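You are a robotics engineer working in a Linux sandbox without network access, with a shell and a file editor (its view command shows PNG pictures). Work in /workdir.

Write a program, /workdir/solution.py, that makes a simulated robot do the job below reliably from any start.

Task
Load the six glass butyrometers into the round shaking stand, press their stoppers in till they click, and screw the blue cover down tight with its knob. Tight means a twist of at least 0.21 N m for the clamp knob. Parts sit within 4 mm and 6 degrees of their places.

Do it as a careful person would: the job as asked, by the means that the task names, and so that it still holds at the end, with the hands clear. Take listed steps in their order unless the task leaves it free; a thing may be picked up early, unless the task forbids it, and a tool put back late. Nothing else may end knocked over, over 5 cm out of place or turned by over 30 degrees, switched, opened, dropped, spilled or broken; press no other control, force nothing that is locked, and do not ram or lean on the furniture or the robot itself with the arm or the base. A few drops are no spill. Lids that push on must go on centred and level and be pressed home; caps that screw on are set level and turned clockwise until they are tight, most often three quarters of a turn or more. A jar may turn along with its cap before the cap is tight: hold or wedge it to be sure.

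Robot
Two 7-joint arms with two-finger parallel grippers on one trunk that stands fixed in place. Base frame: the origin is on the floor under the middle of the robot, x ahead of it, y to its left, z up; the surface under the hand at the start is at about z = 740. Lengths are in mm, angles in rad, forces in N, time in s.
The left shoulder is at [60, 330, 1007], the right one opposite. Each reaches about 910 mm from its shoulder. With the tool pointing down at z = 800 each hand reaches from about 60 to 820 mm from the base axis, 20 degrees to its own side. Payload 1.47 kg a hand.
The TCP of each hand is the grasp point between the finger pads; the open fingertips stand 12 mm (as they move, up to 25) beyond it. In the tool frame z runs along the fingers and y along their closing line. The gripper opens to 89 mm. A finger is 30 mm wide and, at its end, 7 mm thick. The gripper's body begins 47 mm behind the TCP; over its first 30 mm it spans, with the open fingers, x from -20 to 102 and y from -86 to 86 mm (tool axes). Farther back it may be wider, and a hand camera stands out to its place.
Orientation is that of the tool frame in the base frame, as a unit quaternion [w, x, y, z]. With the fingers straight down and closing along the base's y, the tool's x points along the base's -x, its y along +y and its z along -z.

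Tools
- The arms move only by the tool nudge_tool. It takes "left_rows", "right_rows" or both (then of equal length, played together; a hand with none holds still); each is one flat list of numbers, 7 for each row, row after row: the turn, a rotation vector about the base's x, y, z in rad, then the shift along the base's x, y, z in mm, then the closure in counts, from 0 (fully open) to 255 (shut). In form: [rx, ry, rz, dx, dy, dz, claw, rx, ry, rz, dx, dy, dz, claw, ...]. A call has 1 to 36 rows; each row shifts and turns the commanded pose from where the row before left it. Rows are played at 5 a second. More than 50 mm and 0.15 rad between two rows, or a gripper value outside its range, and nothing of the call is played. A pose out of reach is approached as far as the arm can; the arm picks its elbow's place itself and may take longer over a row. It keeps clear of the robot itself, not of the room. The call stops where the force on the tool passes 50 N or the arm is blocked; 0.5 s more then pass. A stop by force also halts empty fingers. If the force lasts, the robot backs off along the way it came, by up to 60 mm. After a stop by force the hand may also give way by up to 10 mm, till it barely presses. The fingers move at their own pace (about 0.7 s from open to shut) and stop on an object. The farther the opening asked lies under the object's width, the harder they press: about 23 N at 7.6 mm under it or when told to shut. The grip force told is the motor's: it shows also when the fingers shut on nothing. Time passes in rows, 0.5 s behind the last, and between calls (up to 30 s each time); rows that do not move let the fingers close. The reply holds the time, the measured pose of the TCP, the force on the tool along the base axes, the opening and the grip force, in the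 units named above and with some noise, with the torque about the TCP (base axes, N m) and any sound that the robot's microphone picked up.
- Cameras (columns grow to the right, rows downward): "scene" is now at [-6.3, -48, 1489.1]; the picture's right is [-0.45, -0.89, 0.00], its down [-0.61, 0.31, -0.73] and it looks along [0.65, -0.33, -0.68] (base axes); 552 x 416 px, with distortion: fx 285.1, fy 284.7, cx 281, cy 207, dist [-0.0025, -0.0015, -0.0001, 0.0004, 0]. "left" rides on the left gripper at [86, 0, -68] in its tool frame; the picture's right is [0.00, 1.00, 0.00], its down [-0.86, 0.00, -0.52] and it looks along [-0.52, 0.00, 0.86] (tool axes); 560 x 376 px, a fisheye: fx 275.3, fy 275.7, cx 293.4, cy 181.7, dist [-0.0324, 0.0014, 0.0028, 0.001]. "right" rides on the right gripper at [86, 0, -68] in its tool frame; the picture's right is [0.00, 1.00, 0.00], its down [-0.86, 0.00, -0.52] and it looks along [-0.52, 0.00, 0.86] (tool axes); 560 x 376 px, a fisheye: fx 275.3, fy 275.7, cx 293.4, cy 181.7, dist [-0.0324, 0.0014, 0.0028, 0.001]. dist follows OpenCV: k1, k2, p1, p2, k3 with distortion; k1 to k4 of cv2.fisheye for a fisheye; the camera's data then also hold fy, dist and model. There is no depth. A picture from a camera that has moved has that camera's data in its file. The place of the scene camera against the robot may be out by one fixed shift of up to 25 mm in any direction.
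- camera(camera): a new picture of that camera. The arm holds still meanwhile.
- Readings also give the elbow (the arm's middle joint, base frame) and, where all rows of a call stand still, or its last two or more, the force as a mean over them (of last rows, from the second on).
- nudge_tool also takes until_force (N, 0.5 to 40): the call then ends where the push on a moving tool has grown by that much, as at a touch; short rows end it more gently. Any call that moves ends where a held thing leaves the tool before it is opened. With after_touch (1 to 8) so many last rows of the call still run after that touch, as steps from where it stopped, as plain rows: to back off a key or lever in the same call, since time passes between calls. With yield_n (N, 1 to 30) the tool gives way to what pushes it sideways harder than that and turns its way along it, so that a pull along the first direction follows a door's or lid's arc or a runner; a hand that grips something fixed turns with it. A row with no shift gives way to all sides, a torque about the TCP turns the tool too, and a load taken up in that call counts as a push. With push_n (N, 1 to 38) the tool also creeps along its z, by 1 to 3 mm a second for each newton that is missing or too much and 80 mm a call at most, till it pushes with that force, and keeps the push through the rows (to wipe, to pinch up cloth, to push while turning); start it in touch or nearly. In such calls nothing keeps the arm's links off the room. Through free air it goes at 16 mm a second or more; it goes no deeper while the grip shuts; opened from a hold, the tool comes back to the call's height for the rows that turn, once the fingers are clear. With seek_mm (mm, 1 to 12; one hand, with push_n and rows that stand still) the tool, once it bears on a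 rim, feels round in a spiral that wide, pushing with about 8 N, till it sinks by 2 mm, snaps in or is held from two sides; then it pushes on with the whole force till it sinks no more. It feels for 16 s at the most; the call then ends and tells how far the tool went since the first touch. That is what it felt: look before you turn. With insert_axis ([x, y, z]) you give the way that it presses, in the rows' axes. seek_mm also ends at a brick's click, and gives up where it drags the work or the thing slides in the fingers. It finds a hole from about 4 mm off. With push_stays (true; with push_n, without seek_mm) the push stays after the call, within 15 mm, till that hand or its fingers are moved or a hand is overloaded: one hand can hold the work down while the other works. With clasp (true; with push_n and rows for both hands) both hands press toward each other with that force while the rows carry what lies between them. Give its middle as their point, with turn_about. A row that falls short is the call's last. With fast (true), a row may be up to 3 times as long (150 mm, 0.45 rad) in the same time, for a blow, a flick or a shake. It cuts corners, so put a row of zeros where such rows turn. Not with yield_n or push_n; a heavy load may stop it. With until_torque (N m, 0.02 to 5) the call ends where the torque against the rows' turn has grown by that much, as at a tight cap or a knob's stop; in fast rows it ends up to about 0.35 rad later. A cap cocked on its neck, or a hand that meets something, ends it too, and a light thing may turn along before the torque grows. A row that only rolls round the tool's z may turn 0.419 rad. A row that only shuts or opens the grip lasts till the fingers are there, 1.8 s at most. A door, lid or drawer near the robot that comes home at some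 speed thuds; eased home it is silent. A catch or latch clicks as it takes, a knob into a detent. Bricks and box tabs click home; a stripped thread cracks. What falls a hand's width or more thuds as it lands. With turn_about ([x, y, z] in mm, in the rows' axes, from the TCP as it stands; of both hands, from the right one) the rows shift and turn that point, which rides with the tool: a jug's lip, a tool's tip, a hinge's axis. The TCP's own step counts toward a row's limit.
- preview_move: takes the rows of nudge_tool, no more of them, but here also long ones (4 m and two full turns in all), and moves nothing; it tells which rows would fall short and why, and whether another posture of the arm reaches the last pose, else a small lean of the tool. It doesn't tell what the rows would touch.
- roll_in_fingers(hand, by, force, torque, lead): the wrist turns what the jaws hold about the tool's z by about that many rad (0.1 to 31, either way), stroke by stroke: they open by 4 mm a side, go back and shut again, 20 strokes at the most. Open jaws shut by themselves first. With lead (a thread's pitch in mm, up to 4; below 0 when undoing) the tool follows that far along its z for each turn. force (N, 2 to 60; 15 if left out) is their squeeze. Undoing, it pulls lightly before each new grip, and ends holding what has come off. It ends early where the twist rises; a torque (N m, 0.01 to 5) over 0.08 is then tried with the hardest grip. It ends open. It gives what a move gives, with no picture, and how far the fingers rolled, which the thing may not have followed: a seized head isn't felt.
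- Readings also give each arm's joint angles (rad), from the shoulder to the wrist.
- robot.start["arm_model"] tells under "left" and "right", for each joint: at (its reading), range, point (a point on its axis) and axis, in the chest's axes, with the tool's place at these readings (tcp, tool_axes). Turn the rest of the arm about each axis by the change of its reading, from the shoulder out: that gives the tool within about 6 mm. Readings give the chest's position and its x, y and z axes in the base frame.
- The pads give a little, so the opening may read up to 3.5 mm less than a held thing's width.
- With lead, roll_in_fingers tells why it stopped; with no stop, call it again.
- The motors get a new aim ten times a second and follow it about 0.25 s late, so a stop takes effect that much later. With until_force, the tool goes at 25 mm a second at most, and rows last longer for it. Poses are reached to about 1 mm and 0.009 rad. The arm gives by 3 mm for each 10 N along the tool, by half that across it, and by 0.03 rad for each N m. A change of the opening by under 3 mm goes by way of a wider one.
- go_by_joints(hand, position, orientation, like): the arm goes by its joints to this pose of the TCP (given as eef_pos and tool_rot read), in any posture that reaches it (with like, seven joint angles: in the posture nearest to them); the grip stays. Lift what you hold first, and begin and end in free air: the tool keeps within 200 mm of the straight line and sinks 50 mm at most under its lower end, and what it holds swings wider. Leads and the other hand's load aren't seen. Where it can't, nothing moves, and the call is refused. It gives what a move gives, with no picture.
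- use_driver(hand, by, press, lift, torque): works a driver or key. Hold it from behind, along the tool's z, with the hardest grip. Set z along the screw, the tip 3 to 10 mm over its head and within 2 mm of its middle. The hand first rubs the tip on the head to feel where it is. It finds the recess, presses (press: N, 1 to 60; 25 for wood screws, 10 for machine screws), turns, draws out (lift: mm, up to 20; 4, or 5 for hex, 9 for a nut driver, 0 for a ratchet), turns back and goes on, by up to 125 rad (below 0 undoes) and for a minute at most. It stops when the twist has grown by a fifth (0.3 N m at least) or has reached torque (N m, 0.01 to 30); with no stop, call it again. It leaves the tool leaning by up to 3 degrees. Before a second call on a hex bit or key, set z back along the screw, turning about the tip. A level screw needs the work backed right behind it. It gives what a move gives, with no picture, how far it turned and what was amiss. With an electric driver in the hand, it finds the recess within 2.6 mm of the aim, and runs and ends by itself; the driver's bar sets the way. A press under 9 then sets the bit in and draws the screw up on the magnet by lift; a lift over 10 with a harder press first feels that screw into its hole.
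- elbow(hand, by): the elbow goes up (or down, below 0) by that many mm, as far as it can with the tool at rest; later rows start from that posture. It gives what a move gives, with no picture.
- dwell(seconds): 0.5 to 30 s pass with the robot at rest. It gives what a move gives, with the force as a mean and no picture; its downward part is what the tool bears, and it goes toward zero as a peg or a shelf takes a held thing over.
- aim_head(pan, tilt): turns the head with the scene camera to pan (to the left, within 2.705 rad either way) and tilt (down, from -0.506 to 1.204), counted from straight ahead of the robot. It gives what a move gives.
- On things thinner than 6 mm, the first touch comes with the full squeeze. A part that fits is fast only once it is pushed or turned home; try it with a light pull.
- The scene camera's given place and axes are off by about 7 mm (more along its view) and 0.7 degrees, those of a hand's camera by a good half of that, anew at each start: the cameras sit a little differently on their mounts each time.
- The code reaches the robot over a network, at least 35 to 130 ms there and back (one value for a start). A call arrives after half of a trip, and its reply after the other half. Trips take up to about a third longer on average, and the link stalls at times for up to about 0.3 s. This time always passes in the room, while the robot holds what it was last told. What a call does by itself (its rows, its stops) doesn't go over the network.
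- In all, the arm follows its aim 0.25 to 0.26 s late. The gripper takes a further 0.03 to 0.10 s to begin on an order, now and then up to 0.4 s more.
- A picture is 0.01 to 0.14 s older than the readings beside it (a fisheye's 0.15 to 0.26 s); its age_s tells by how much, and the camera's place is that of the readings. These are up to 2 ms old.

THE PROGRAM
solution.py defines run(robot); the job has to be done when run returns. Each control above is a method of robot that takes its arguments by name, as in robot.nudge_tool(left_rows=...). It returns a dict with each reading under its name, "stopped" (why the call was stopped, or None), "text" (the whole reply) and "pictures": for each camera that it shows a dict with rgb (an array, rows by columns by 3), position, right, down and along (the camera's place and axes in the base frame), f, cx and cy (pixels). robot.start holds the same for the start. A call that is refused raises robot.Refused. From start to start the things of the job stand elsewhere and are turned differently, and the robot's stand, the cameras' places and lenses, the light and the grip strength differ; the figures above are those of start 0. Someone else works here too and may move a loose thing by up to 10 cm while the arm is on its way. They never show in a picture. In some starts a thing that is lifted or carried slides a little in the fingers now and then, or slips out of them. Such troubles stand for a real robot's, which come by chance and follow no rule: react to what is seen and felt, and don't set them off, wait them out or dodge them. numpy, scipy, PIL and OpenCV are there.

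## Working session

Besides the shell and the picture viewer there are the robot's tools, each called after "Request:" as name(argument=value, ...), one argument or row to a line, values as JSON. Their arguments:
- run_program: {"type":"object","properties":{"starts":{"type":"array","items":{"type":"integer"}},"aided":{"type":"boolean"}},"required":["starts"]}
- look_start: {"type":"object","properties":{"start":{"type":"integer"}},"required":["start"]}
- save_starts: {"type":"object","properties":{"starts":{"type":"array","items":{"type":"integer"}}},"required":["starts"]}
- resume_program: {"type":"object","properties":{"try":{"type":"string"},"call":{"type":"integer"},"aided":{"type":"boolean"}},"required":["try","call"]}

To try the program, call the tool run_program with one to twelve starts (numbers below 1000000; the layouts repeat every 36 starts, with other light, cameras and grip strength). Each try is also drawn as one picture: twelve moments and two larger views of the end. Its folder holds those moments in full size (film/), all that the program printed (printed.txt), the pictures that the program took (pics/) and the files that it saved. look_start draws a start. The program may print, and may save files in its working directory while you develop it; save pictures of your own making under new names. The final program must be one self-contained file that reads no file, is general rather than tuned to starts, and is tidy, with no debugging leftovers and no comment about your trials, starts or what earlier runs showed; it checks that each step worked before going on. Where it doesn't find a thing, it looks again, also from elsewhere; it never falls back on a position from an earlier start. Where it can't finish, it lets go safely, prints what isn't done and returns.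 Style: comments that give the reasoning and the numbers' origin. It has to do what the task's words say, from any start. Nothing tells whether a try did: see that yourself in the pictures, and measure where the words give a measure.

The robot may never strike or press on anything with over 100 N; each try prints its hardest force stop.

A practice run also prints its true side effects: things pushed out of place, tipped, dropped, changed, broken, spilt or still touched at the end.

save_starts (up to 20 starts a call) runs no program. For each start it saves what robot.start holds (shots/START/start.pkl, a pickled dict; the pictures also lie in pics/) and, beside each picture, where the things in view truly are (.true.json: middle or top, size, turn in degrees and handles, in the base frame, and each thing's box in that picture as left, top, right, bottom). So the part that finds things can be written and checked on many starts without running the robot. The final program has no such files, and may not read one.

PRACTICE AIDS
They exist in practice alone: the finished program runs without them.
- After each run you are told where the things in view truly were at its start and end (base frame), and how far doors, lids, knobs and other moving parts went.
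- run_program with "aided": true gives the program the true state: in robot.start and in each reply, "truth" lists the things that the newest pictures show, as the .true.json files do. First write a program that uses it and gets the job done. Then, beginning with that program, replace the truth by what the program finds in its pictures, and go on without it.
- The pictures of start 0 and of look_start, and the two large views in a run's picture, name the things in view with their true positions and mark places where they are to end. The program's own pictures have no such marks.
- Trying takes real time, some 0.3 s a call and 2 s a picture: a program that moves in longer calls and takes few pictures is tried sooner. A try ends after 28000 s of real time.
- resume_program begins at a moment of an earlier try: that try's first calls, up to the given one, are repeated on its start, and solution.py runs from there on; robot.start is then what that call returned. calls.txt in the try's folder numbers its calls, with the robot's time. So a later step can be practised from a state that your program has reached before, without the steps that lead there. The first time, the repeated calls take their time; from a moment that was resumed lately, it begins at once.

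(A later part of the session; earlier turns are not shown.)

View /workdir/v/a.png

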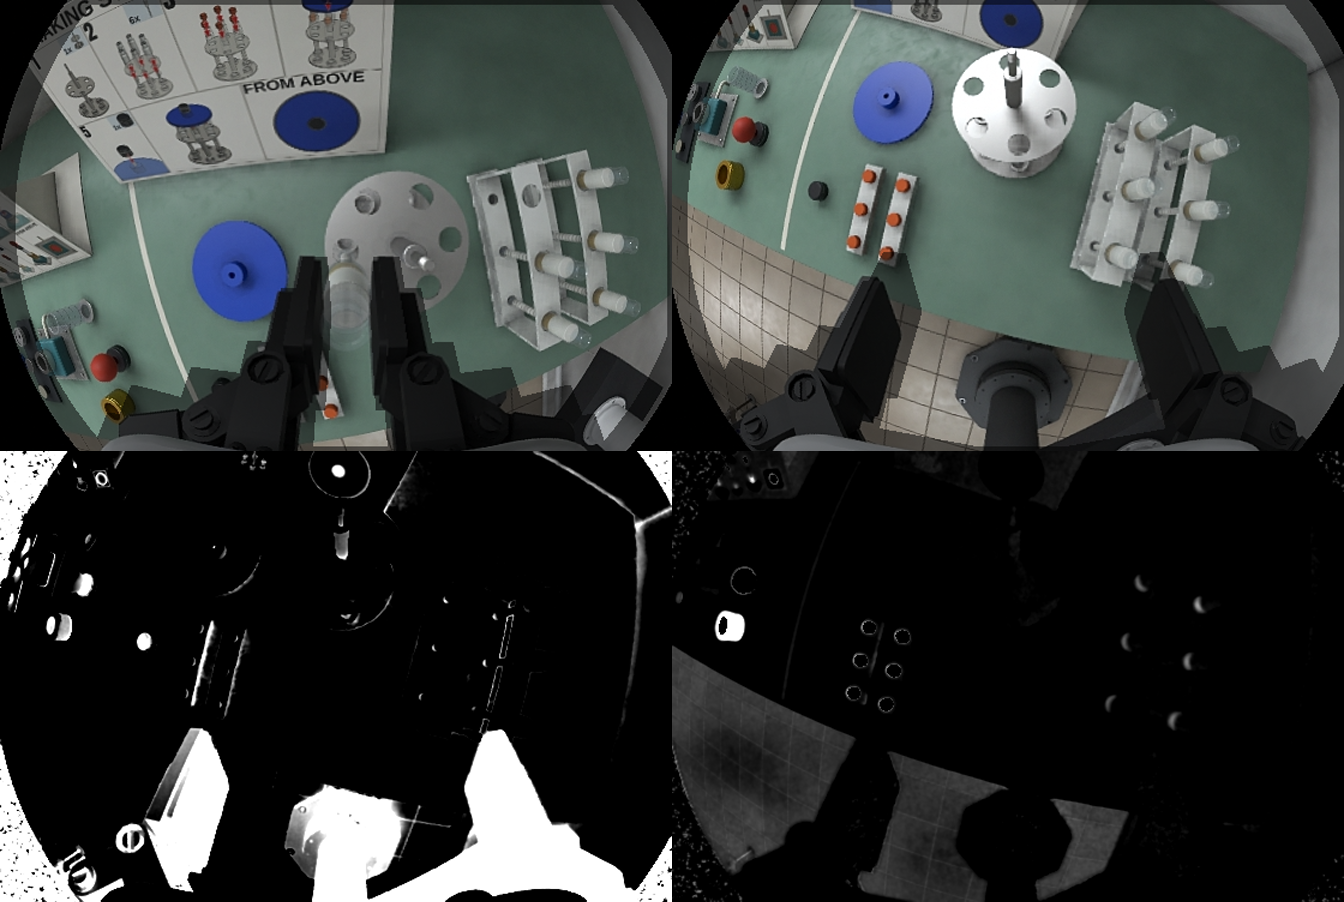

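```bash
cd /workdir; ls; ls dev runs; cat dev/lib1.py; cat dev/plan.py
```

```text
dev
pics
runs
shots
solution.py
start0
v
dev:
crop.py
exp.py
geo.py
kin.py
lib0.py
lib1.py
lik.py
lik2.py
logs.py
m1.py
m2.py
m3.py
m4.py
mk.sh
mount0.npy
p1.py
plan.py
proto.py
see.py
sheet.py
skel.py
summ.py
t1.py

runs:
003_start0
004_start0
005_start0
006_start0
007_start0
008_start0
009_start0
010_start0
011_start0
012_start0
013_start1
013_start2
013_start3
014_start14
014_start15
014_start20
014_start25
014_start28
014_start4
014_start7
014_start8
015_start14
015_start15
015_start20
015_start4
015_start7
015_start8
016_start14
016_start15
016_start20
016_start7
import numpy as np, pickle
from scipy.spatial.transform import Rotation as Rot
np.set_printoptions(suppress=True,linewidth=200)
def quat_R(q): return Rot.from_quat([q[1],q[2],q[3],q[0]]).as_matrix()
def lean(az,tilt):
    return Rot.from_euler('ZY',[az,-tilt],degrees=True).as_matrix()@np.diag([1.,-1,-1])
def claw_for(w): return float(np.clip((89-w)/89*255,0,255))
class H:
    def __init__(s,robot,side='right',claw=0):
        s.r=robot; s.side=side; s.read(robot.start); s.claw=claw
    def read(s,r):
        s.last=r; k=s.side
        s.p=np.array(r[k+'_eef_pos'],float); s.R=quat_R(r[k+'_tool_rot']); s.f=np.array(r[k+'_force']); s.w=r[k+'_grip_width']; s.q=r[k+'_joint angles']; s.tq=np.array(r[k+'_torque']); s.gf=r[k+'_grip_force']
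    def extra(s,r):
        return ' | '.join(l for l in r['text'].split('\n') if not l.startswith(('left_','right_','chest','head','t:','right joints allow','left joints allow')))
    def show(s,tag,r):
        print(tag,'t',r['t'],'p',s.p,'F',s.f,'T',s.tq,'w',s.w,s.gf,s.extra(r))
    def play(s,rows,**kw):
        for i in range(0,len(rows),36):
            r=s.r.nudge_tool(**{s.side+'_rows':[float(x) for row in rows[i:i+36] for x in row]},**kw); s.read(r)
            if r['stopped']: break
        return r
    def rows(s,d,w=np.zeros(3),step=40,hold=0):
        d=np.array(d,float)
        n=max(1,int(np.ceil(max(np.linalg.norm(d)/step,np.linalg.norm(w)/.14))))
        return [list(w/n)+list(d/n)+[s.claw]]*n+[[0]*6+[s.claw]]*hold
    def go(s,p=None,R=None,claw=None,step=40,tol=None,hold=0):
        p=s.p.copy() if p is None else np.array(p,float); R=s.R if R is None else R
        if claw is not None: s.claw=claw
        for k in range(3):
            w=Rot.from_matrix(R@s.R.T).as_rotvec()
            r=s.play(s.rows(p-s.p,w*(np.linalg.norm(w)>.008),step,hold))
            e=s.p-p; a=Rot.from_matrix(s.R@R.T).as_rotvec()
            if r['stopped'] or np.linalg.norm(e)>25 or np.linalg.norm(a)>.05:
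                print(r['text']); raise RuntimeError('move failed')
            if np.linalg.norm(e)<5 and np.linalg.norm(a)<(.009 if tol else .02): break
        print('go',np.round(p,1),k,'err',np.round(e,1),np.round(a,4),'F',s.f,'w',s.w,'q',np.round(s.q,2),'t',r['t'],s.extra(r))
        return r
    def by(s,d,step=40,hold=0,tag='by',**kw):
        r=s.play(s.rows(d,step=step,hold=hold),**kw); s.show(tag,r); return r
    def grip(s,c,hold=1):
        s.claw=c; r=s.play([[0]*6+[c]]*(1+hold)); s.show('grip',r); return r
    def pic(s,cam=None):
        s.read(s.r.dwell(seconds=0.5)); return s.r.camera(camera=cam or s.side)
def truth(r,name): return [t for t in r['truth'] if t['name']==name]
def fine(h,off,target,tol=.6,n=6,tag='fine'):
    for k in range(n):
        e=np.array(target)-(h.p+h.R@off)
        if np.hypot(*e[:2])<tol and abs(e[2])<1.2: break
        h.play(h.rows(e))
    e=np.array(target)-(h.p+h.R@off)
    print(tag,k,'err',np.round(-e,1),'F',h.f,'t',h.last['t'])
SHOULDER=np.array([60,-330,1007.])
def hand_boxes(w):
    h=w/2
    return np.array([[-15,h,-18,15,h+7,24],[-9,h+7,-20,9,h+14,14],[-13,h+3,-55,13,h+19,-13],[-9,h+19,-45,9,h+36,-22],[-9,h+36,-70,9,h+54,-33],
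      [-20,-1,-62,20,58,-48],[-25,-1,-75,25,58,-62],[-38,-1,-150,38,58,-75],[-58,-1,-115,-20,25,-72],[20,-1,-110,104,25,-47]],float)
def wrist(p,R):
    z=R[:,2]; F=p-246.8*z; u=SHOULDER-F; u=u-z*(u@z); return F,F+76*u/np.linalg.norm(u)
def spare_reach(p,R): return 648.8-np.linalg.norm(wrist(p,R)[1]-SHOULDER)
def hand_gap(p,R,w,balls):
    q=(balls[:,:3]-p)@R; q[:,1]=np.abs(q[:,1]); B=hand_boxes(w)
    d=np.maximum(np.maximum(B[:,:3]-q[:,None],q[:,None]-B[:,3:]),0)
    return (np.linalg.norm(d,axis=2).min(1)-balls[:,3]).min()
def arm_gap(p,R,balls):
    F,W=wrist(p,R); E=SHOULDER-W; E/=np.linalg.norm(E)
    S=np.array([[*(F+60*R[:,2]),48],[*F,62],[*W,75],[*(W+70*E),75],[*(W+140*E),70]])
    return (np.linalg.norm(balls[:,None,:3]-S[:,:3],axis=2)-S[:,3]-balls[:,3:]).min()
def rod(xy,r,z0,z1):
    z=np.append(np.arange(z0,z1-r*.6,max(r,4)),z1-r*.6); return np.c_[np.tile(xy,(len(z),1)),z,np.full(len(z),r)]
def ring(xy,R,z,r):
    a=np.linspace(0,2*np.pi,24,endpoint=False); return np.c_[xy[0]+R*np.cos(a),xy[1]+R*np.sin(a),np.full(24,z),np.full(24,r)]
def holes_of(c,yaw): return [np.array(c[:2])+52*np.array([np.cos(yaw+i*np.pi/3),np.sin(yaw+i*np.pi/3)]) for i in range(6)]
def stand_balls(c): return np.vstack([rod(c,8,866,945),rod(c,4,945,990),ring(c,68,863,5)])
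def tcp_for(xy,ztip,R,tilt):
    """pads straddle the upright axis through xy, their lowest corner at ztip"""
    t=np.radians(tilt); x=-min(8,tilt*.25)
    low=24*np.cos(t)+15*np.sin(t)
    a=R@[x,0,16]
    return np.array([xy[0]-a[0],xy[1]-a[1],ztip+low])
def choose(xy,ztip,w,balls,rise,tilts,azs=range(-120,61,10),want=12):
    best=None
    for t in tilts:
        for az in azs:
            R=lean(az,t); p=tcp_for(xy,ztip,R,t)
            rm=min(spare_reach(p,R),spare_reach(p+[0,0,rise],R))
            if rm<-30: continue
            g=hand_gap(p,R,w,balls); a=arm_gap(p,R,balls)
            s=min(min(rm,25)*want/25,min(g,want),min(a,30)*want/30)+.1*(min(rm,40)*want/25+min(g,want*1.5)+min(a,50)*want/30)-.03*t-.01*abs(az+20)
            if best is None or s>best[0]: best=(s,az,t,rm,g,a)
    return best
```

```bash
cd /workdir; cat dev/skel.py
```

```text
import cv2
def Rz(d): return Rot.from_euler('z',d,degrees=True).as_matrix()
def within(p,R,m=8):
    p=np.array(p,float); u=(SHOULDER-p)*[1,1,0]; u/=np.linalg.norm(u)
    while spare_reach(p,R)<m: p+=2*u
    return p
def column(p,R,H):
    return [within([p[0],p[1],z],R) for z in np.linspace(p[2],H,int(abs(H-p[2])//45)+2)[1:]] if H>p[2]+3 else []
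def path(h,pts,step=40):
    rows=[]; a=h.p
    for b in pts: rows+=h.rows(b-a,step=step); a=b
    if rows:
        r=h.play(rows)
        if r['stopped']: print(r['text']); raise RuntimeError('stopped')
def travel(h,p,R,H=1040,step=46):
    path(h,column(h.p,h.R,H),step)
    down=column(p,R,H)[::-1]+[np.array(p,float)]
    h.go(down[0],R,step=step); path(h,down[1:],step); h.go(p,R,tol=1)
def seg_gap(a,b,obs):
    d=b-a; t=np.clip((obs[:,:2]-a)@d/max(d@d,1e-9),0,1); return (np.linalg.norm(a+t[:,None]*d-obs[:,:2],axis=1)-obs[:,2]).min()
def via(a,b,obs,ok):
    best=None; m=(a+b)/2
    for dx in range(-140,141,10):
        for dy in range(-140,141,10):
            v=m+[dx,dy]
            s=min(seg_gap(a,v,obs),seg_gap(v,b,obs),28)-.02*(np.linalg.norm(v-a)+np.linalg.norm(b-v))
            if (best is None or s>best[0]) and ok(v): best=(s,v)
    return best[1]
def cam_pose(target,az,tilt,dist,up=10):
    R=lean(az,tilt); a=np.radians(31.2-up); d=R@[-np.sin(a),0,np.cos(a)]
    return np.array(target)-dist*d-R@[86,0,-68],R
class J:
    def __init__(s,robot):
        s.r=robot; s.h=H(robot); s.l=H(robot,'left'); s.log=[]; s.seen={}
    def pic(s,tag,hand=None):
        h=hand or s.h; r=h.pic(); s.T=r['truth']
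        s.log.append(dict(tag=tag,p=h.p.copy(),R=h.R.copy(),w=h.w,rp=s.h.p.copy(),rR=s.h.R.copy(),truth=r['truth'],pic={k:(cv2.imencode('.png',v)[1] if k=='rgb' else v) for k,v in r['pictures'][h.side].items()}))
        for n in ('shaking stand','stand cover','clamp knob'):
            t=truth(r,n)
            if t:
                if n in s.seen and np.linalg.norm(np.subtract(t[0]['centre'],s.seen[n]['centre']))>3 and t[0]['foot_top_z'][0]<741 and s.seen[n]['foot_top_z'][0]<741: print('MOVED',tag,n,s.seen[n]['centre'],t[0]['centre'],s.seen[n]['yaw'],t[0]['yaw'])
                s.seen[n]=t[0]
        return r
    def near(s,name,p,r=None):
        T=[t for t in (s.T if r is None else r['truth']) if t['name']==name]
        return min(T,key=lambda t:np.linalg.norm(np.array(t['centre'])[:len(p)]-p)) if T else None
    def inhand(s,tag,name,r=None):
        h=s.h; t=s.near(name,h.p-[0,0,90*(name=='butyrometer')],r)
        if t: print('  HELD',tag,name,np.round(np.array(t['centre'])-h.p),'tilt',t['tilt'],'yaw',t['yaw'],'w',h.w,'t',h.last['t'],h.extra(h.last)[:80])
        return t
    def stand(s):
        t=s.seen['shaking stand']; c=np.array(t['centre'][:2]); return c,holes_of(c,np.radians(t['yaw']))
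    def pick(s,name,xy,ztip,R,t,w,ztop):
        h=s.h
        for k in range(4):
            h.claw=claw_for(w); travel(h,tcp_for(xy,ztip,R,t)+[0,0,45],R)
            s.pic('hover '+name); th=s.near(name,xy); new=np.array(th['centre'][:2])
            if th['tilt']>8: print('TIPPED',th); raise RuntimeError('tipped')
            if np.linalg.norm(new-xy)>8: print('MOVED',name,xy,new); xy=new; continue
            xy=new; p=tcp_for(xy,ztip,R,t); h.go(p+[0,0,22],R); fine(h,np.zeros(3),p+[0,0,22],tol=1); r=h.by([0,0,-22],8); fine(h,np.zeros(3),p,tol=.8)
            r=h.grip(255); s.inhand('grip',name,r); off=h.R.T@(np.r_[xy,ztop]-h.p)
            if h.w>10:
                r=h.by([0,0,25],10,hold=2); s.inhand('lift',name,r)
                if h.w>10: return off
            print('LOST',name); s.pic('lost')
        raise RuntimeError('pick')
    def work(s):
        h,l=s.h,s.l
        l.play(l.rows([0,0,0],np.array(s.r.start['arm_model']['left']['axis'][6])*(-1-l.q[6]))); l.go([520,260,1100],lean(60,0)); r=l.go([540,70,1070],lean(90,-120)); h.read(r); print('LEFT',l.p,l.q,r['t'],r['stopped'])
        h.go([400,-430,1120],lean(-90,0))
        R=lean(-30,31)
        for p in ([470,-470,1130],[560,-350,1130],[640,-230,1120]): h.go(p,R); s.pic('survey')
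        T=[np.array(t['centre'][:2]) for t in s.log[0]['truth'] if t['name']=='butyrometer']
        S=[np.array(t['centre'][:2]) for t in s.log[2]['truth'] if t['name']=='rubber stopper']
        for az,t,d in ((-10,30,260),(45,15,270),(20,50,300),(-55,45,300),(-100,15,270),(-50,5,330)):
            c,Hs=s.stand(); p,R=cam_pose(np.r_[c,866],az,t,d); p[2]=max(p[2],1045); h.go(within(p,R),R); s.pic('calib')
        d=c-np.mean(T,0); d/=np.linalg.norm(d)
        order=sorted(range(6),key=lambda i:-Hs[i]@d); T.sort(key=lambda t:np.linalg.norm(t-c))
        for i,k in enumerate(order):
            c,Hs=s.stand(); o=Hs[k]; full=[Hs[j] for j in order[:i]]
            B=np.vstack([stand_balls(c)]+[rod(e,11,866,936) for e in full])
            _,az,t,rm,g,a=choose(o,916,32,B,140,range(5,31,5),range(-80,61,10)); R=lean(az,t); print('TUBE',i,az,t,round(rm),round(g))
            off=s.pick('butyrometer',T[i],916,R,t,36,936)
            h.go(h.p+[0,0,115],R,step=25); s.pic('held tube'); s.inhand('up','butyrometer')
            if h.w<10: raise RuntimeError('lost')
            c,Hs=s.stand(); o=Hs[k]; z=h.p[2]; d=-(R@off)[:2]
            obs=np.array([[*c,8]]+[[*e,12] for e in [Hs[j] for j in order[:i]]+T[i+1:]])
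            v=via(T[i],o,obs,lambda v:spare_reach(np.r_[v+d,z],R)>8)
            h.go(np.r_[v+d,z],R,step=25); h.go(np.r_[o+d,z],R,step=25,tol=1.); s.pic('over hole'); th=s.inhand('over','butyrometer')
            if h.w<10: raise RuntimeError('lost')
            e=np.array(th['centre'])-(h.p+h.R@off-[0,0,95])
            if np.linalg.norm(e)>2.5: print('SLID',e); off=off+h.R.T@e
            fine(h,off,np.r_[o,1072])
            h.by([0,0,-98],5,until_force=5); fine(h,off,np.r_[o,974])
            h.by([0,0,-30],3,until_force=5); r=h.by([0,0,-14],1,until_force=4); print('top',np.round(h.p+h.R@off-[*o,0],1)); s.inhand('down','butyrometer',r)
            h.grip(claw_for(32)); h.by([0,0,50],25); s.pic('loaded')
        for i in range(6):
            c,Hs=s.stand(); o=Hs[order[i]]; B=np.vstack([stand_balls(c)]+[rod(e,11,866,950) for e in Hs if e is not o])
            _,az,t,rm,g,a=choose(o,938,32,B,60,range(10,31,5),range(-60,41,10)); R=lean(az,t)
            while spare_reach(tcp_for(S[i],761,lean(-10,t),t)+[0,0,45],lean(-10,t))<10: t+=5; R=lean(az,t)
            print('STOPPER',i,az,t)
            off=s.pick('rubber stopper',S[i],761,lean(-10,t),t,34,772)
            travel(h,np.r_[o,936+26+25]-R@off,R); s.pic('over neck'); th=s.inhand('over','rubber stopper')
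            if h.w<10: raise RuntimeError('lost')
            e=np.array(th['centre'])-(h.p+h.R@off-[0,0,13])
            if np.linalg.norm(e)>2: print('SLID',e); off=off+h.R.T@e
            c,Hs=s.stand(); o=Hs[order[i]]
            fine(h,off,np.r_[o,969],tol=1.5); fine(h,off,np.r_[o,964])
            r=h.by([0,0,-24],2,until_force=8)
            if 'snap' not in r['text']:
                print('SEEK from',h.p+h.R@off); r=h.play([[0]*6+[255]]*2,push_n=12,seek_mm=4,insert_axis=[0,0,-1])
            print('top',np.round(h.p+h.R@off-[*o,0],1),'snap' in r['text'])
            h.grip(claw_for(32)); h.by([0,0,40],25)
        p,R=cam_pose(np.r_[c,950],-20,30,210); travel(h,p,R); s.pic('stoppered')
        c,Hs=s.stand(); B=np.vstack([stand_balls(c)]+[rod(e,11,866,950) for e in Hs])
        cv=np.array(s.seen['stand cover']['centre'][:2])
        _,az,t,rm,g,a=choose(cv,751,45,B,250,range(10,56,5),range(-60,61,5)); R=lean(az,t); print('COVER',az,t,rm,g,a)
        off=s.pick('stand cover',cv,751,R,t,48,770); s.pic('held cover')
        R=lean(0,t); travel(h,np.array([540,-70,1190])-R@off,R,1060); s.pic('held cover high'); s.pic('underside',l); th=s.inhand('look','stand cover'); print('q',h.q,h.last['right_elbow'])
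        Rl=h.R.copy(); dy=(s.seen['shaking stand']['yaw']-th['yaw']+15+30)%60-30-15
        R=Rz(dy)@Rl; c,Hs=s.stand()
        h.go(np.r_[c,1040]-R@off,R,tol=1); s.pic('over stud'); th=s.inhand('over','stand cover')
        e=np.array(th['centre'])-(h.p+h.R@off-[0,0,15])
        if np.linalg.norm(e)>2: print('SLID',e); off=off+h.R.T@e
        fine(h,off,np.r_[c,1023])
        for k in range(6):
            r=h.by([0,0,min(-4,968-(h.p+h.R@off)[2])],2,until_force=8,hold=0); top=h.p+h.R@off; print('TOP',np.round(top-[*c,0],1),h.f)
            if top[2]<982: break
        h.grip(claw_for(46)); h.by([0,0,45],15); s.pic('cover on'); print(s.seen['stand cover'],s.seen['shaking stand']['yaw'])
        B=np.vstack([B,ring(c,68,955,8)]); k=np.array(s.seen['clamp knob']['centre'][:2])
        _,az,t,rm,g,a=choose(k,746,45,B,50,range(10,61,5),range(-60,61,5)); R=lean(az,t); print('KNOB',az,t,rm,g,a)
        off=s.pick('clamp knob',k,746,R,t,48,763); s.pic('held knob')
        R=lean(20,t); q=np.array([560,-260,763.]); travel(h,q-R@off+[0,0,8],R,H=1040); h.by([0,0,-16],1,until_force=3)
        h.grip(claw_for(48)); h.by([0,0,40],20); R=lean(20,0)
        off=s.pick('clamp knob',q[:2],748,R,0,48,763); s.pic('held knob')
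        c,Hs=s.stand(); travel(h,np.r_[c,1020]-R@off,R,1035); s.pic('knob over'); th=s.inhand('over','clamp knob')
        e=np.array(th['centre'])-(h.p+h.R@off-[0,0,11.5])
        if np.linalg.norm(e)>2: print('SLID',e); off=off+h.R.T@e
        fine(h,off,np.r_[c,1016])
        for k in range(3):
            h.by([0,0,-16],1,until_force=7); top=h.p+h.R@off; print('TOP',np.round(top-[*c,0],1),h.f)
            if top[2]<1008: break
        for k in range(3):
            r=s.r.roll_in_fingers(hand='right',by=25,lead=1.25,torque=.30); h.read(r); print('roll',r['t'],h.p,h.extra(r)); s.pic('rolled'); print([(t['centre'],t['yaw']) for t in s.seen.values()])
            if r['stopped']: break
        h.claw=claw_for(48); h.by([0,0,30],15); s.pic('end')
def run(robot):
    import sys; sys.stdout=sys.stderr=open('out.txt','w',buffering=1)
    j=J(robot)
    try: j.work()
    except Exception:
        import traceback; traceback.print_exc(); j.pic('fail'); robot.camera(camera='scene')
    finally: print('END',j.h.last['t']); pickle.dump(j.log,open('log.pkl','wb'))
    print('.'*3000)
```

```bash
cd /workdir; cat dev/see.py; cat dev/t1.py; cat dev/logs.py; cat dev/mk.sh
```

```text
import numpy as np, cv2
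from scipy.ndimage import map_coordinates, maximum_filter
from scipy.optimize import least_squares
from scipy.spatial.transform import Rotation
exec(open('/workdir/dev/plan.py').read())
NONE=np.nan
def unit(v): return v/np.linalg.norm(v,axis=-1,keepdims=True)
def ramp(x,lo,hi): return np.clip((x-lo)/(hi-lo),0,1)
class View:
    def __init__(s,pic,p,R,w,mount=np.zeros(6)):
        s.rgb=pic['rgb']; s.p0=np.array(pic['position'],float)
        s.R0=Rotation.from_matrix(np.array([pic['right'],pic['down'],pic['along']]).T).as_matrix()
        s.f=np.array([pic['f'],pic['fy']]); s.c=np.array([pic['cx'],pic['cy']]); s.k=np.array(pic['dist'])
        s.mount(mount)
        s.tone=np.sqrt(s.rgb.astype(np.float32))
        s.log=np.log(cv2.GaussianBlur(s.rgb.astype(np.float32),(0,0),.7)+4)
        h,wd=s.rgb.shape[:2]
        free=np.zeros((h,wd),np.uint8); cv2.circle(free,tuple(int(x) for x in s.c),int(1.03*s.f[0]),1,-1); free[[0,1,-2,-1]]=0; free[:,[0,1,-2,-1]]=0
        t=np.stack(np.meshgrid(*[[0,.5,1]]*3),-1).reshape(-1,3)
        for b in hand_boxes(w)[:7]:
            for sy in (1,-1):
                uv=s.project(p+((b[:3]+t*(b[3:]-b[:3]))*[1,sy,1])@R.T)
                cv2.fillConvexPoly(free,cv2.convexHull(uv.round().astype(np.int32)),0)
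        s.free=cv2.erode(free,np.ones((5,5))).astype(np.float32)
    def mount(s,m):
        s.p=s.p0+s.R0@m[:3]; s.R=s.R0@Rotation.from_rotvec(m[3:6]).as_matrix()
    def project(s,X):
        c=(np.asarray(X,float)-s.p)@s.R; r=np.hypot(c[...,0],c[...,1])+1e-9
        t=np.arctan2(r,c[...,2]); t2=np.minimum(t*t,2.5); k=s.k
        return c[...,:2]*(t*(1+t2*(k[0]+t2*(k[1]+t2*(k[2]+t2*k[3]))))/r)[...,None]*s.f+s.c
    def at(s,img,X):
        uv=s.project(X).astype(np.float32)
        return cv2.remap(img,uv,None,cv2.INTER_LINEAR),cv2.remap(s.free,uv,None,cv2.INTER_NEAREST)
def orange(v):
    r,g,b=np.moveaxis(v.log,2,0); return ramp(r-g,.35,.55)*ramp(g-b,.15,.35)
def blue(v):
    r,g,b=np.moveaxis(v.log,2,0); return ramp(b-np.maximum(r,g),.12,.3)
def green(v):
    r,g,b=np.moveaxis(v.log,2,0); return ramp(g-(r+b)/2,.08,.14)*ramp(r-b,.35,.25)
def dark(v):
    g=v.log[...,1]; table=np.median(g[green(v)*v.free>.9]); return ramp(table-v.log.max(2),.1,.5)*(1-green(v))
def tan(v):
    r,g,b=np.moveaxis(v.log,2,0); return np.where(r-g>.35,0,np.minimum(r,g)-b)
def grid(centre,half,step,z):
    g=np.arange(-half,half+step/2,step)
    return np.stack([*np.meshgrid(centre[0]+g,centre[1]+g,indexing='ij'),np.full((len(g),len(g)),z)],-1)
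def peaks(score,X,least,apart):
    i,j=np.nonzero((score==maximum_filter(score,apart))&(score>least)); o=np.argsort(-score[i,j])
    return [(X[a,b,:2],float(score[a,b])) for a,b in zip(i[o],j[o])]
def radii(r,step):
    g=np.arange(-int(r/step)-2,int(r/step)+3)*step; return np.stack(np.meshgrid(g,g,indexing='ij'),-1)
def find_discs(views,colour,z,inner,outer,centre,half,step=2):
    X=grid(centre,half,step,z); tot=n=0
    for v in views:
        a,ok=v.at(colour(v),X); tot=tot+a*ok; n=n+ok
    m=(tot/np.maximum(n,1)).astype(np.float32)
    d=np.linalg.norm(radii(outer+6,step),axis=-1); A=1.*(d<=inner); B=1.*((d>=outer)&(d<=outer+6))
    return peaks(cv2.filter2D(m,-1,A/A.sum()-B/B.sum()),X,.3,2*int(inner/step)+1)
def find_stand(views,z,centre,half,step=2):
    X=grid(centre,half,step,z); tot=n=0
    for v in views:
        a,ok=v.at(v.tone,X); a=cv2.GaussianBlur(a,(0,0),.8); gx,gy=np.gradient(a,axis=(0,1)); e=((gx+1j*gy)**2).sum(2)
        tot=tot+ok*e/(np.abs(e)+.25); n=n+ok
    e=tot/np.maximum(n,1); D=radii(76,step); D=D[...,0]+1j*D[...,1]
    def match(C,r):
        T=sum(np.exp(-.5*((abs(D-c)-r)/1.5)**2+2j*np.angle(D-c)) for c in C); T/=abs(T).sum()
        return cv2.filter2D(e.real,-1,T.real)+cv2.filter2D(e.imag,-1,T.imag)
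    yaws=np.radians(np.arange(0,60,3.))
    S=(np.array([match(52*np.exp(1j*(y+np.arange(6)*np.pi/3)),12.5) for y in yaws])+match([0],72))/2
    k,i,j=np.unravel_index(S.argmax(),S.shape)
    S2=S.max(0); S2[max(i-12,0):i+12,max(j-12,0):j+12]=0
    return np.r_[X[i,j,:2],yaws[k]],S.max(),S2.max()
def tan_score(views,X):
    tot=n=0
    for v in views:
        T=tan(v); u=(v.p-X)*[1,1,0]; d=np.linalg.norm(u,axis=-1); u=u/d[...,None]; w=u[...,[1,0,2]]*[1,-1,0]
        band=np.mean([v.at(T,X+11*(np.cos(a)*u+np.sin(a)*w))[0] for a in (-.7,0,.7)],0)
        milk,ok1=v.at(T,X+11*u+[0,0,20]); front,ok2=v.at(T,X+19*u-[0,0,6])
        ok=ok1*ok2*(d>.3*(v.p[2]-X[...,2]))*(d<420)
        tot=tot+ok*np.clip(band-np.maximum(milk,front),-.1,.3); n=n+ok
    return tot/np.maximum(n,min(len(views),3))
def outline(v,C):
    """rows of C: x, y, radius, z of the far half's edge, z of the near half's"""
    n=np.clip(2*C[:,2],20,100).astype(int); i=np.repeat(np.arange(len(C)),n)
    a=np.concatenate([np.arange(k)*2*np.pi/k for k in n]); d=np.c_[np.cos(a),np.sin(a)]
    facing=(unit(C[i,:2]+C[i,2:3]*d-v.p[:2])*d).sum(1); col=np.where(facing>0,3,4)
    ok=np.isfinite(C[i,col]); i,d,col=i[ok],d[ok],col[ok]
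    return i,d,col
def points(C,i,d,col): return np.c_[C[i,:2]+C[i,2:3]*d,C[i,col]]
def edges(v,C,span):
    i,d,col=outline(v,C); X=points(C,i,d,col); u=v.project(X)
    n=unit(v.project(X+np.c_[-d[:,1],d[:,0],0*col]*.1)-u)[:,::-1]*[1,-1]
    s=np.arange(-span-.5,span+.51,.25); S=(u[:,None]+s[:,None]*n[:,None]).astype(np.float32)
    seen=cv2.remap(v.free,S,None,cv2.INTER_NEAREST).min(1)>0
    pr=np.stack([map_coordinates(v.spline[c],[S[...,1],S[...,0]],prefilter=False) for c in range(3)],-1)
    g=np.linalg.norm(pr[:,4:]-pr[:,:-4],axis=-1); k=g.argmax(1)
    ok=seen&(k>0)&(k<g.shape[1]-1)&(g.max(1)>.45)
    k=np.clip(k,1,g.shape[1]-2); a,b,c=(g[np.arange(len(k)),k+j] for j in (-1,0,1))
    off=s[k+2]+.25*(a-c)/(2*(a-2*b+c)-1e-9)
    return (i[ok],d[ok],col[ok]),(u+n*off[:,None])[ok],n[ok],seen.sum()
def fit(views,model,x,spans=(4,2.5,1.5),mount=False):
    from scipy.ndimage import spline_filter
    for v in views:
        if not hasattr(v,'spline'): v.spline=[spline_filter(v.tone[...,c]) for c in range(3)]
    x=np.array(x,float)
    def misses(x):
        C=model(x); out=[]
        for v,(where,e,n,_) in zip(views,found):
            if mount: v.mount(x[-6:])
            out.append(((v.project(points(C,*where))-e)*n).sum(1))
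        return np.concatenate(out)
    for span in spans:
        found=[edges(v,model(x),span) for v in views]
        if len(misses(x))<len(x)+8: return x,0.
        x=least_squares(misses,x,loss='cauchy',f_scale=span/5,x_scale='jac',max_nfev=15).x
    m=misses(x); fit.med=np.median(abs(m))
    return x,(abs(m)<.7).sum()/max(sum(f[3] for f in found),20)
def stand_model(x,z=866,R=72,r=12.5,P=52):
    a=x[2]+np.arange(6)*np.pi/3
    return np.array([[x[0],x[1],R,z,NONE]]+[[x[0]+P*np.cos(b),x[1]+P*np.sin(b),r,NONE,z] for b in a])
from logs import *; from see import *; import time
np.set_printoptions(suppress=True,linewidth=220,precision=2)
def tr(L,n,i=1): return np.array([t['centre'][:2] for t in L[i]['truth'] if t['name']==n])
def rep(P,T,k=8): return ' '.join('%.2f/%.0f'%(s,np.linalg.norm(T-p,axis=1).min()) for p,s in P[:k])
for run in RUNS:
    L=load(run); t0=time.time(); V=[View(e['pic'],e['p'],e['R'],e['w']) for e in L[:9]]; c=(660,-350)
    st=[t for t in L[1]['truth'] if t['name']=='shaking stand'][0]
    x,s,s2=find_stand(V[:3],866,c,380); print(run,'stand',x[:2]-st['centre'][:2],round((np.degrees(x[2])-st['yaw']+30)%60-30),round(s,2),round(s2,2),'t',round(time.time()-t0,1))
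    print('  cover',rep(find_discs(V[:3],blue,749,66,80,c,380),tr(L,'stand cover')),'| knob',rep(find_discs(V[:3],dark,754,12,23,c,380),tr(L,'clamp knob')))
    print('  stop',rep(find_discs(V[:3],orange,767,7,15,c,380),tr(L,'rubber stopper',2)))
    X=grid(c,380,2,866); t0=time.time(); print('  tube',rep(peaks(tan_score(V,X),X,.04,11),tr(L,'butyrometer')),round(time.time()-t0,1))
e=load('016_start14')[11]; v=View(e['pic'],e['p'],e['R'],e['w']); e=load('016_start14')[1]; w=View(e['pic'],e['p'],e['R'],e['w'])
sheet([(u.rgb*(.5+.5*u.free[...,None])).astype(np.uint8) for u in (v,w)]+[(np.clip(f(w),0,1)*255).astype(np.uint8) for f in (dark,lambda v:tan(v)*2.5)],2,'a.png',1.2)
import pickle,cv2,numpy as np,glob
def load(run):
    L=pickle.load(open(f'/workdir/runs/{run}/log.pkl','rb'))
    for e in L:
        if e['pic']['rgb'].ndim<3: e['pic']['rgb']=cv2.imdecode(e['pic']['rgb'],1)
    return L
RUNS=['013_start1','013_start2','013_start3','016_start7','016_start14','016_start15','016_start20']
def sheet(ims,cols,out,k=1,labels=None):
    ims=[cv2.resize(np.ascontiguousarray(i),None,fx=k,fy=k,interpolation=cv2.INTER_CUBIC if k>1 else cv2.INTER_AREA) for i in ims]
    H=max(i.shape[0] for i in ims); W=max(i.shape[1] for i in ims); S=np.zeros(((len(ims)+cols-1)//cols*H,cols*W,3),np.uint8)
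    for i,im in enumerate(ims):
        if im.ndim==2: im=np.dstack([im]*3)
        im=np.ascontiguousarray(im[:,:,::-1])
        if labels: cv2.putText(im,str(labels[i]),(3,12),0,.42,(0,255,255),1)
        S[i//cols*H:i//cols*H+im.shape[0],i%cols*W:i%cols*W+im.shape[1]]=im
    cv2.imwrite('/workdir/v/'+out,S)
cat dev/lib1.py dev/plan.py dev/skel.py | sed "s/        print('go',/        0 and print('go',/;s/^    print(tag,k,'err'/    0 and print(tag,k,'err'/;s/^        print(tag,'t',r\['t'\]/        'heard' in r['text'] and 'snap' not in r['text'] and print(tag,'t',r['t']/" | sed "s/print('.'\*3000)/pass/" > solution.py; python -c "import solution"; date
```

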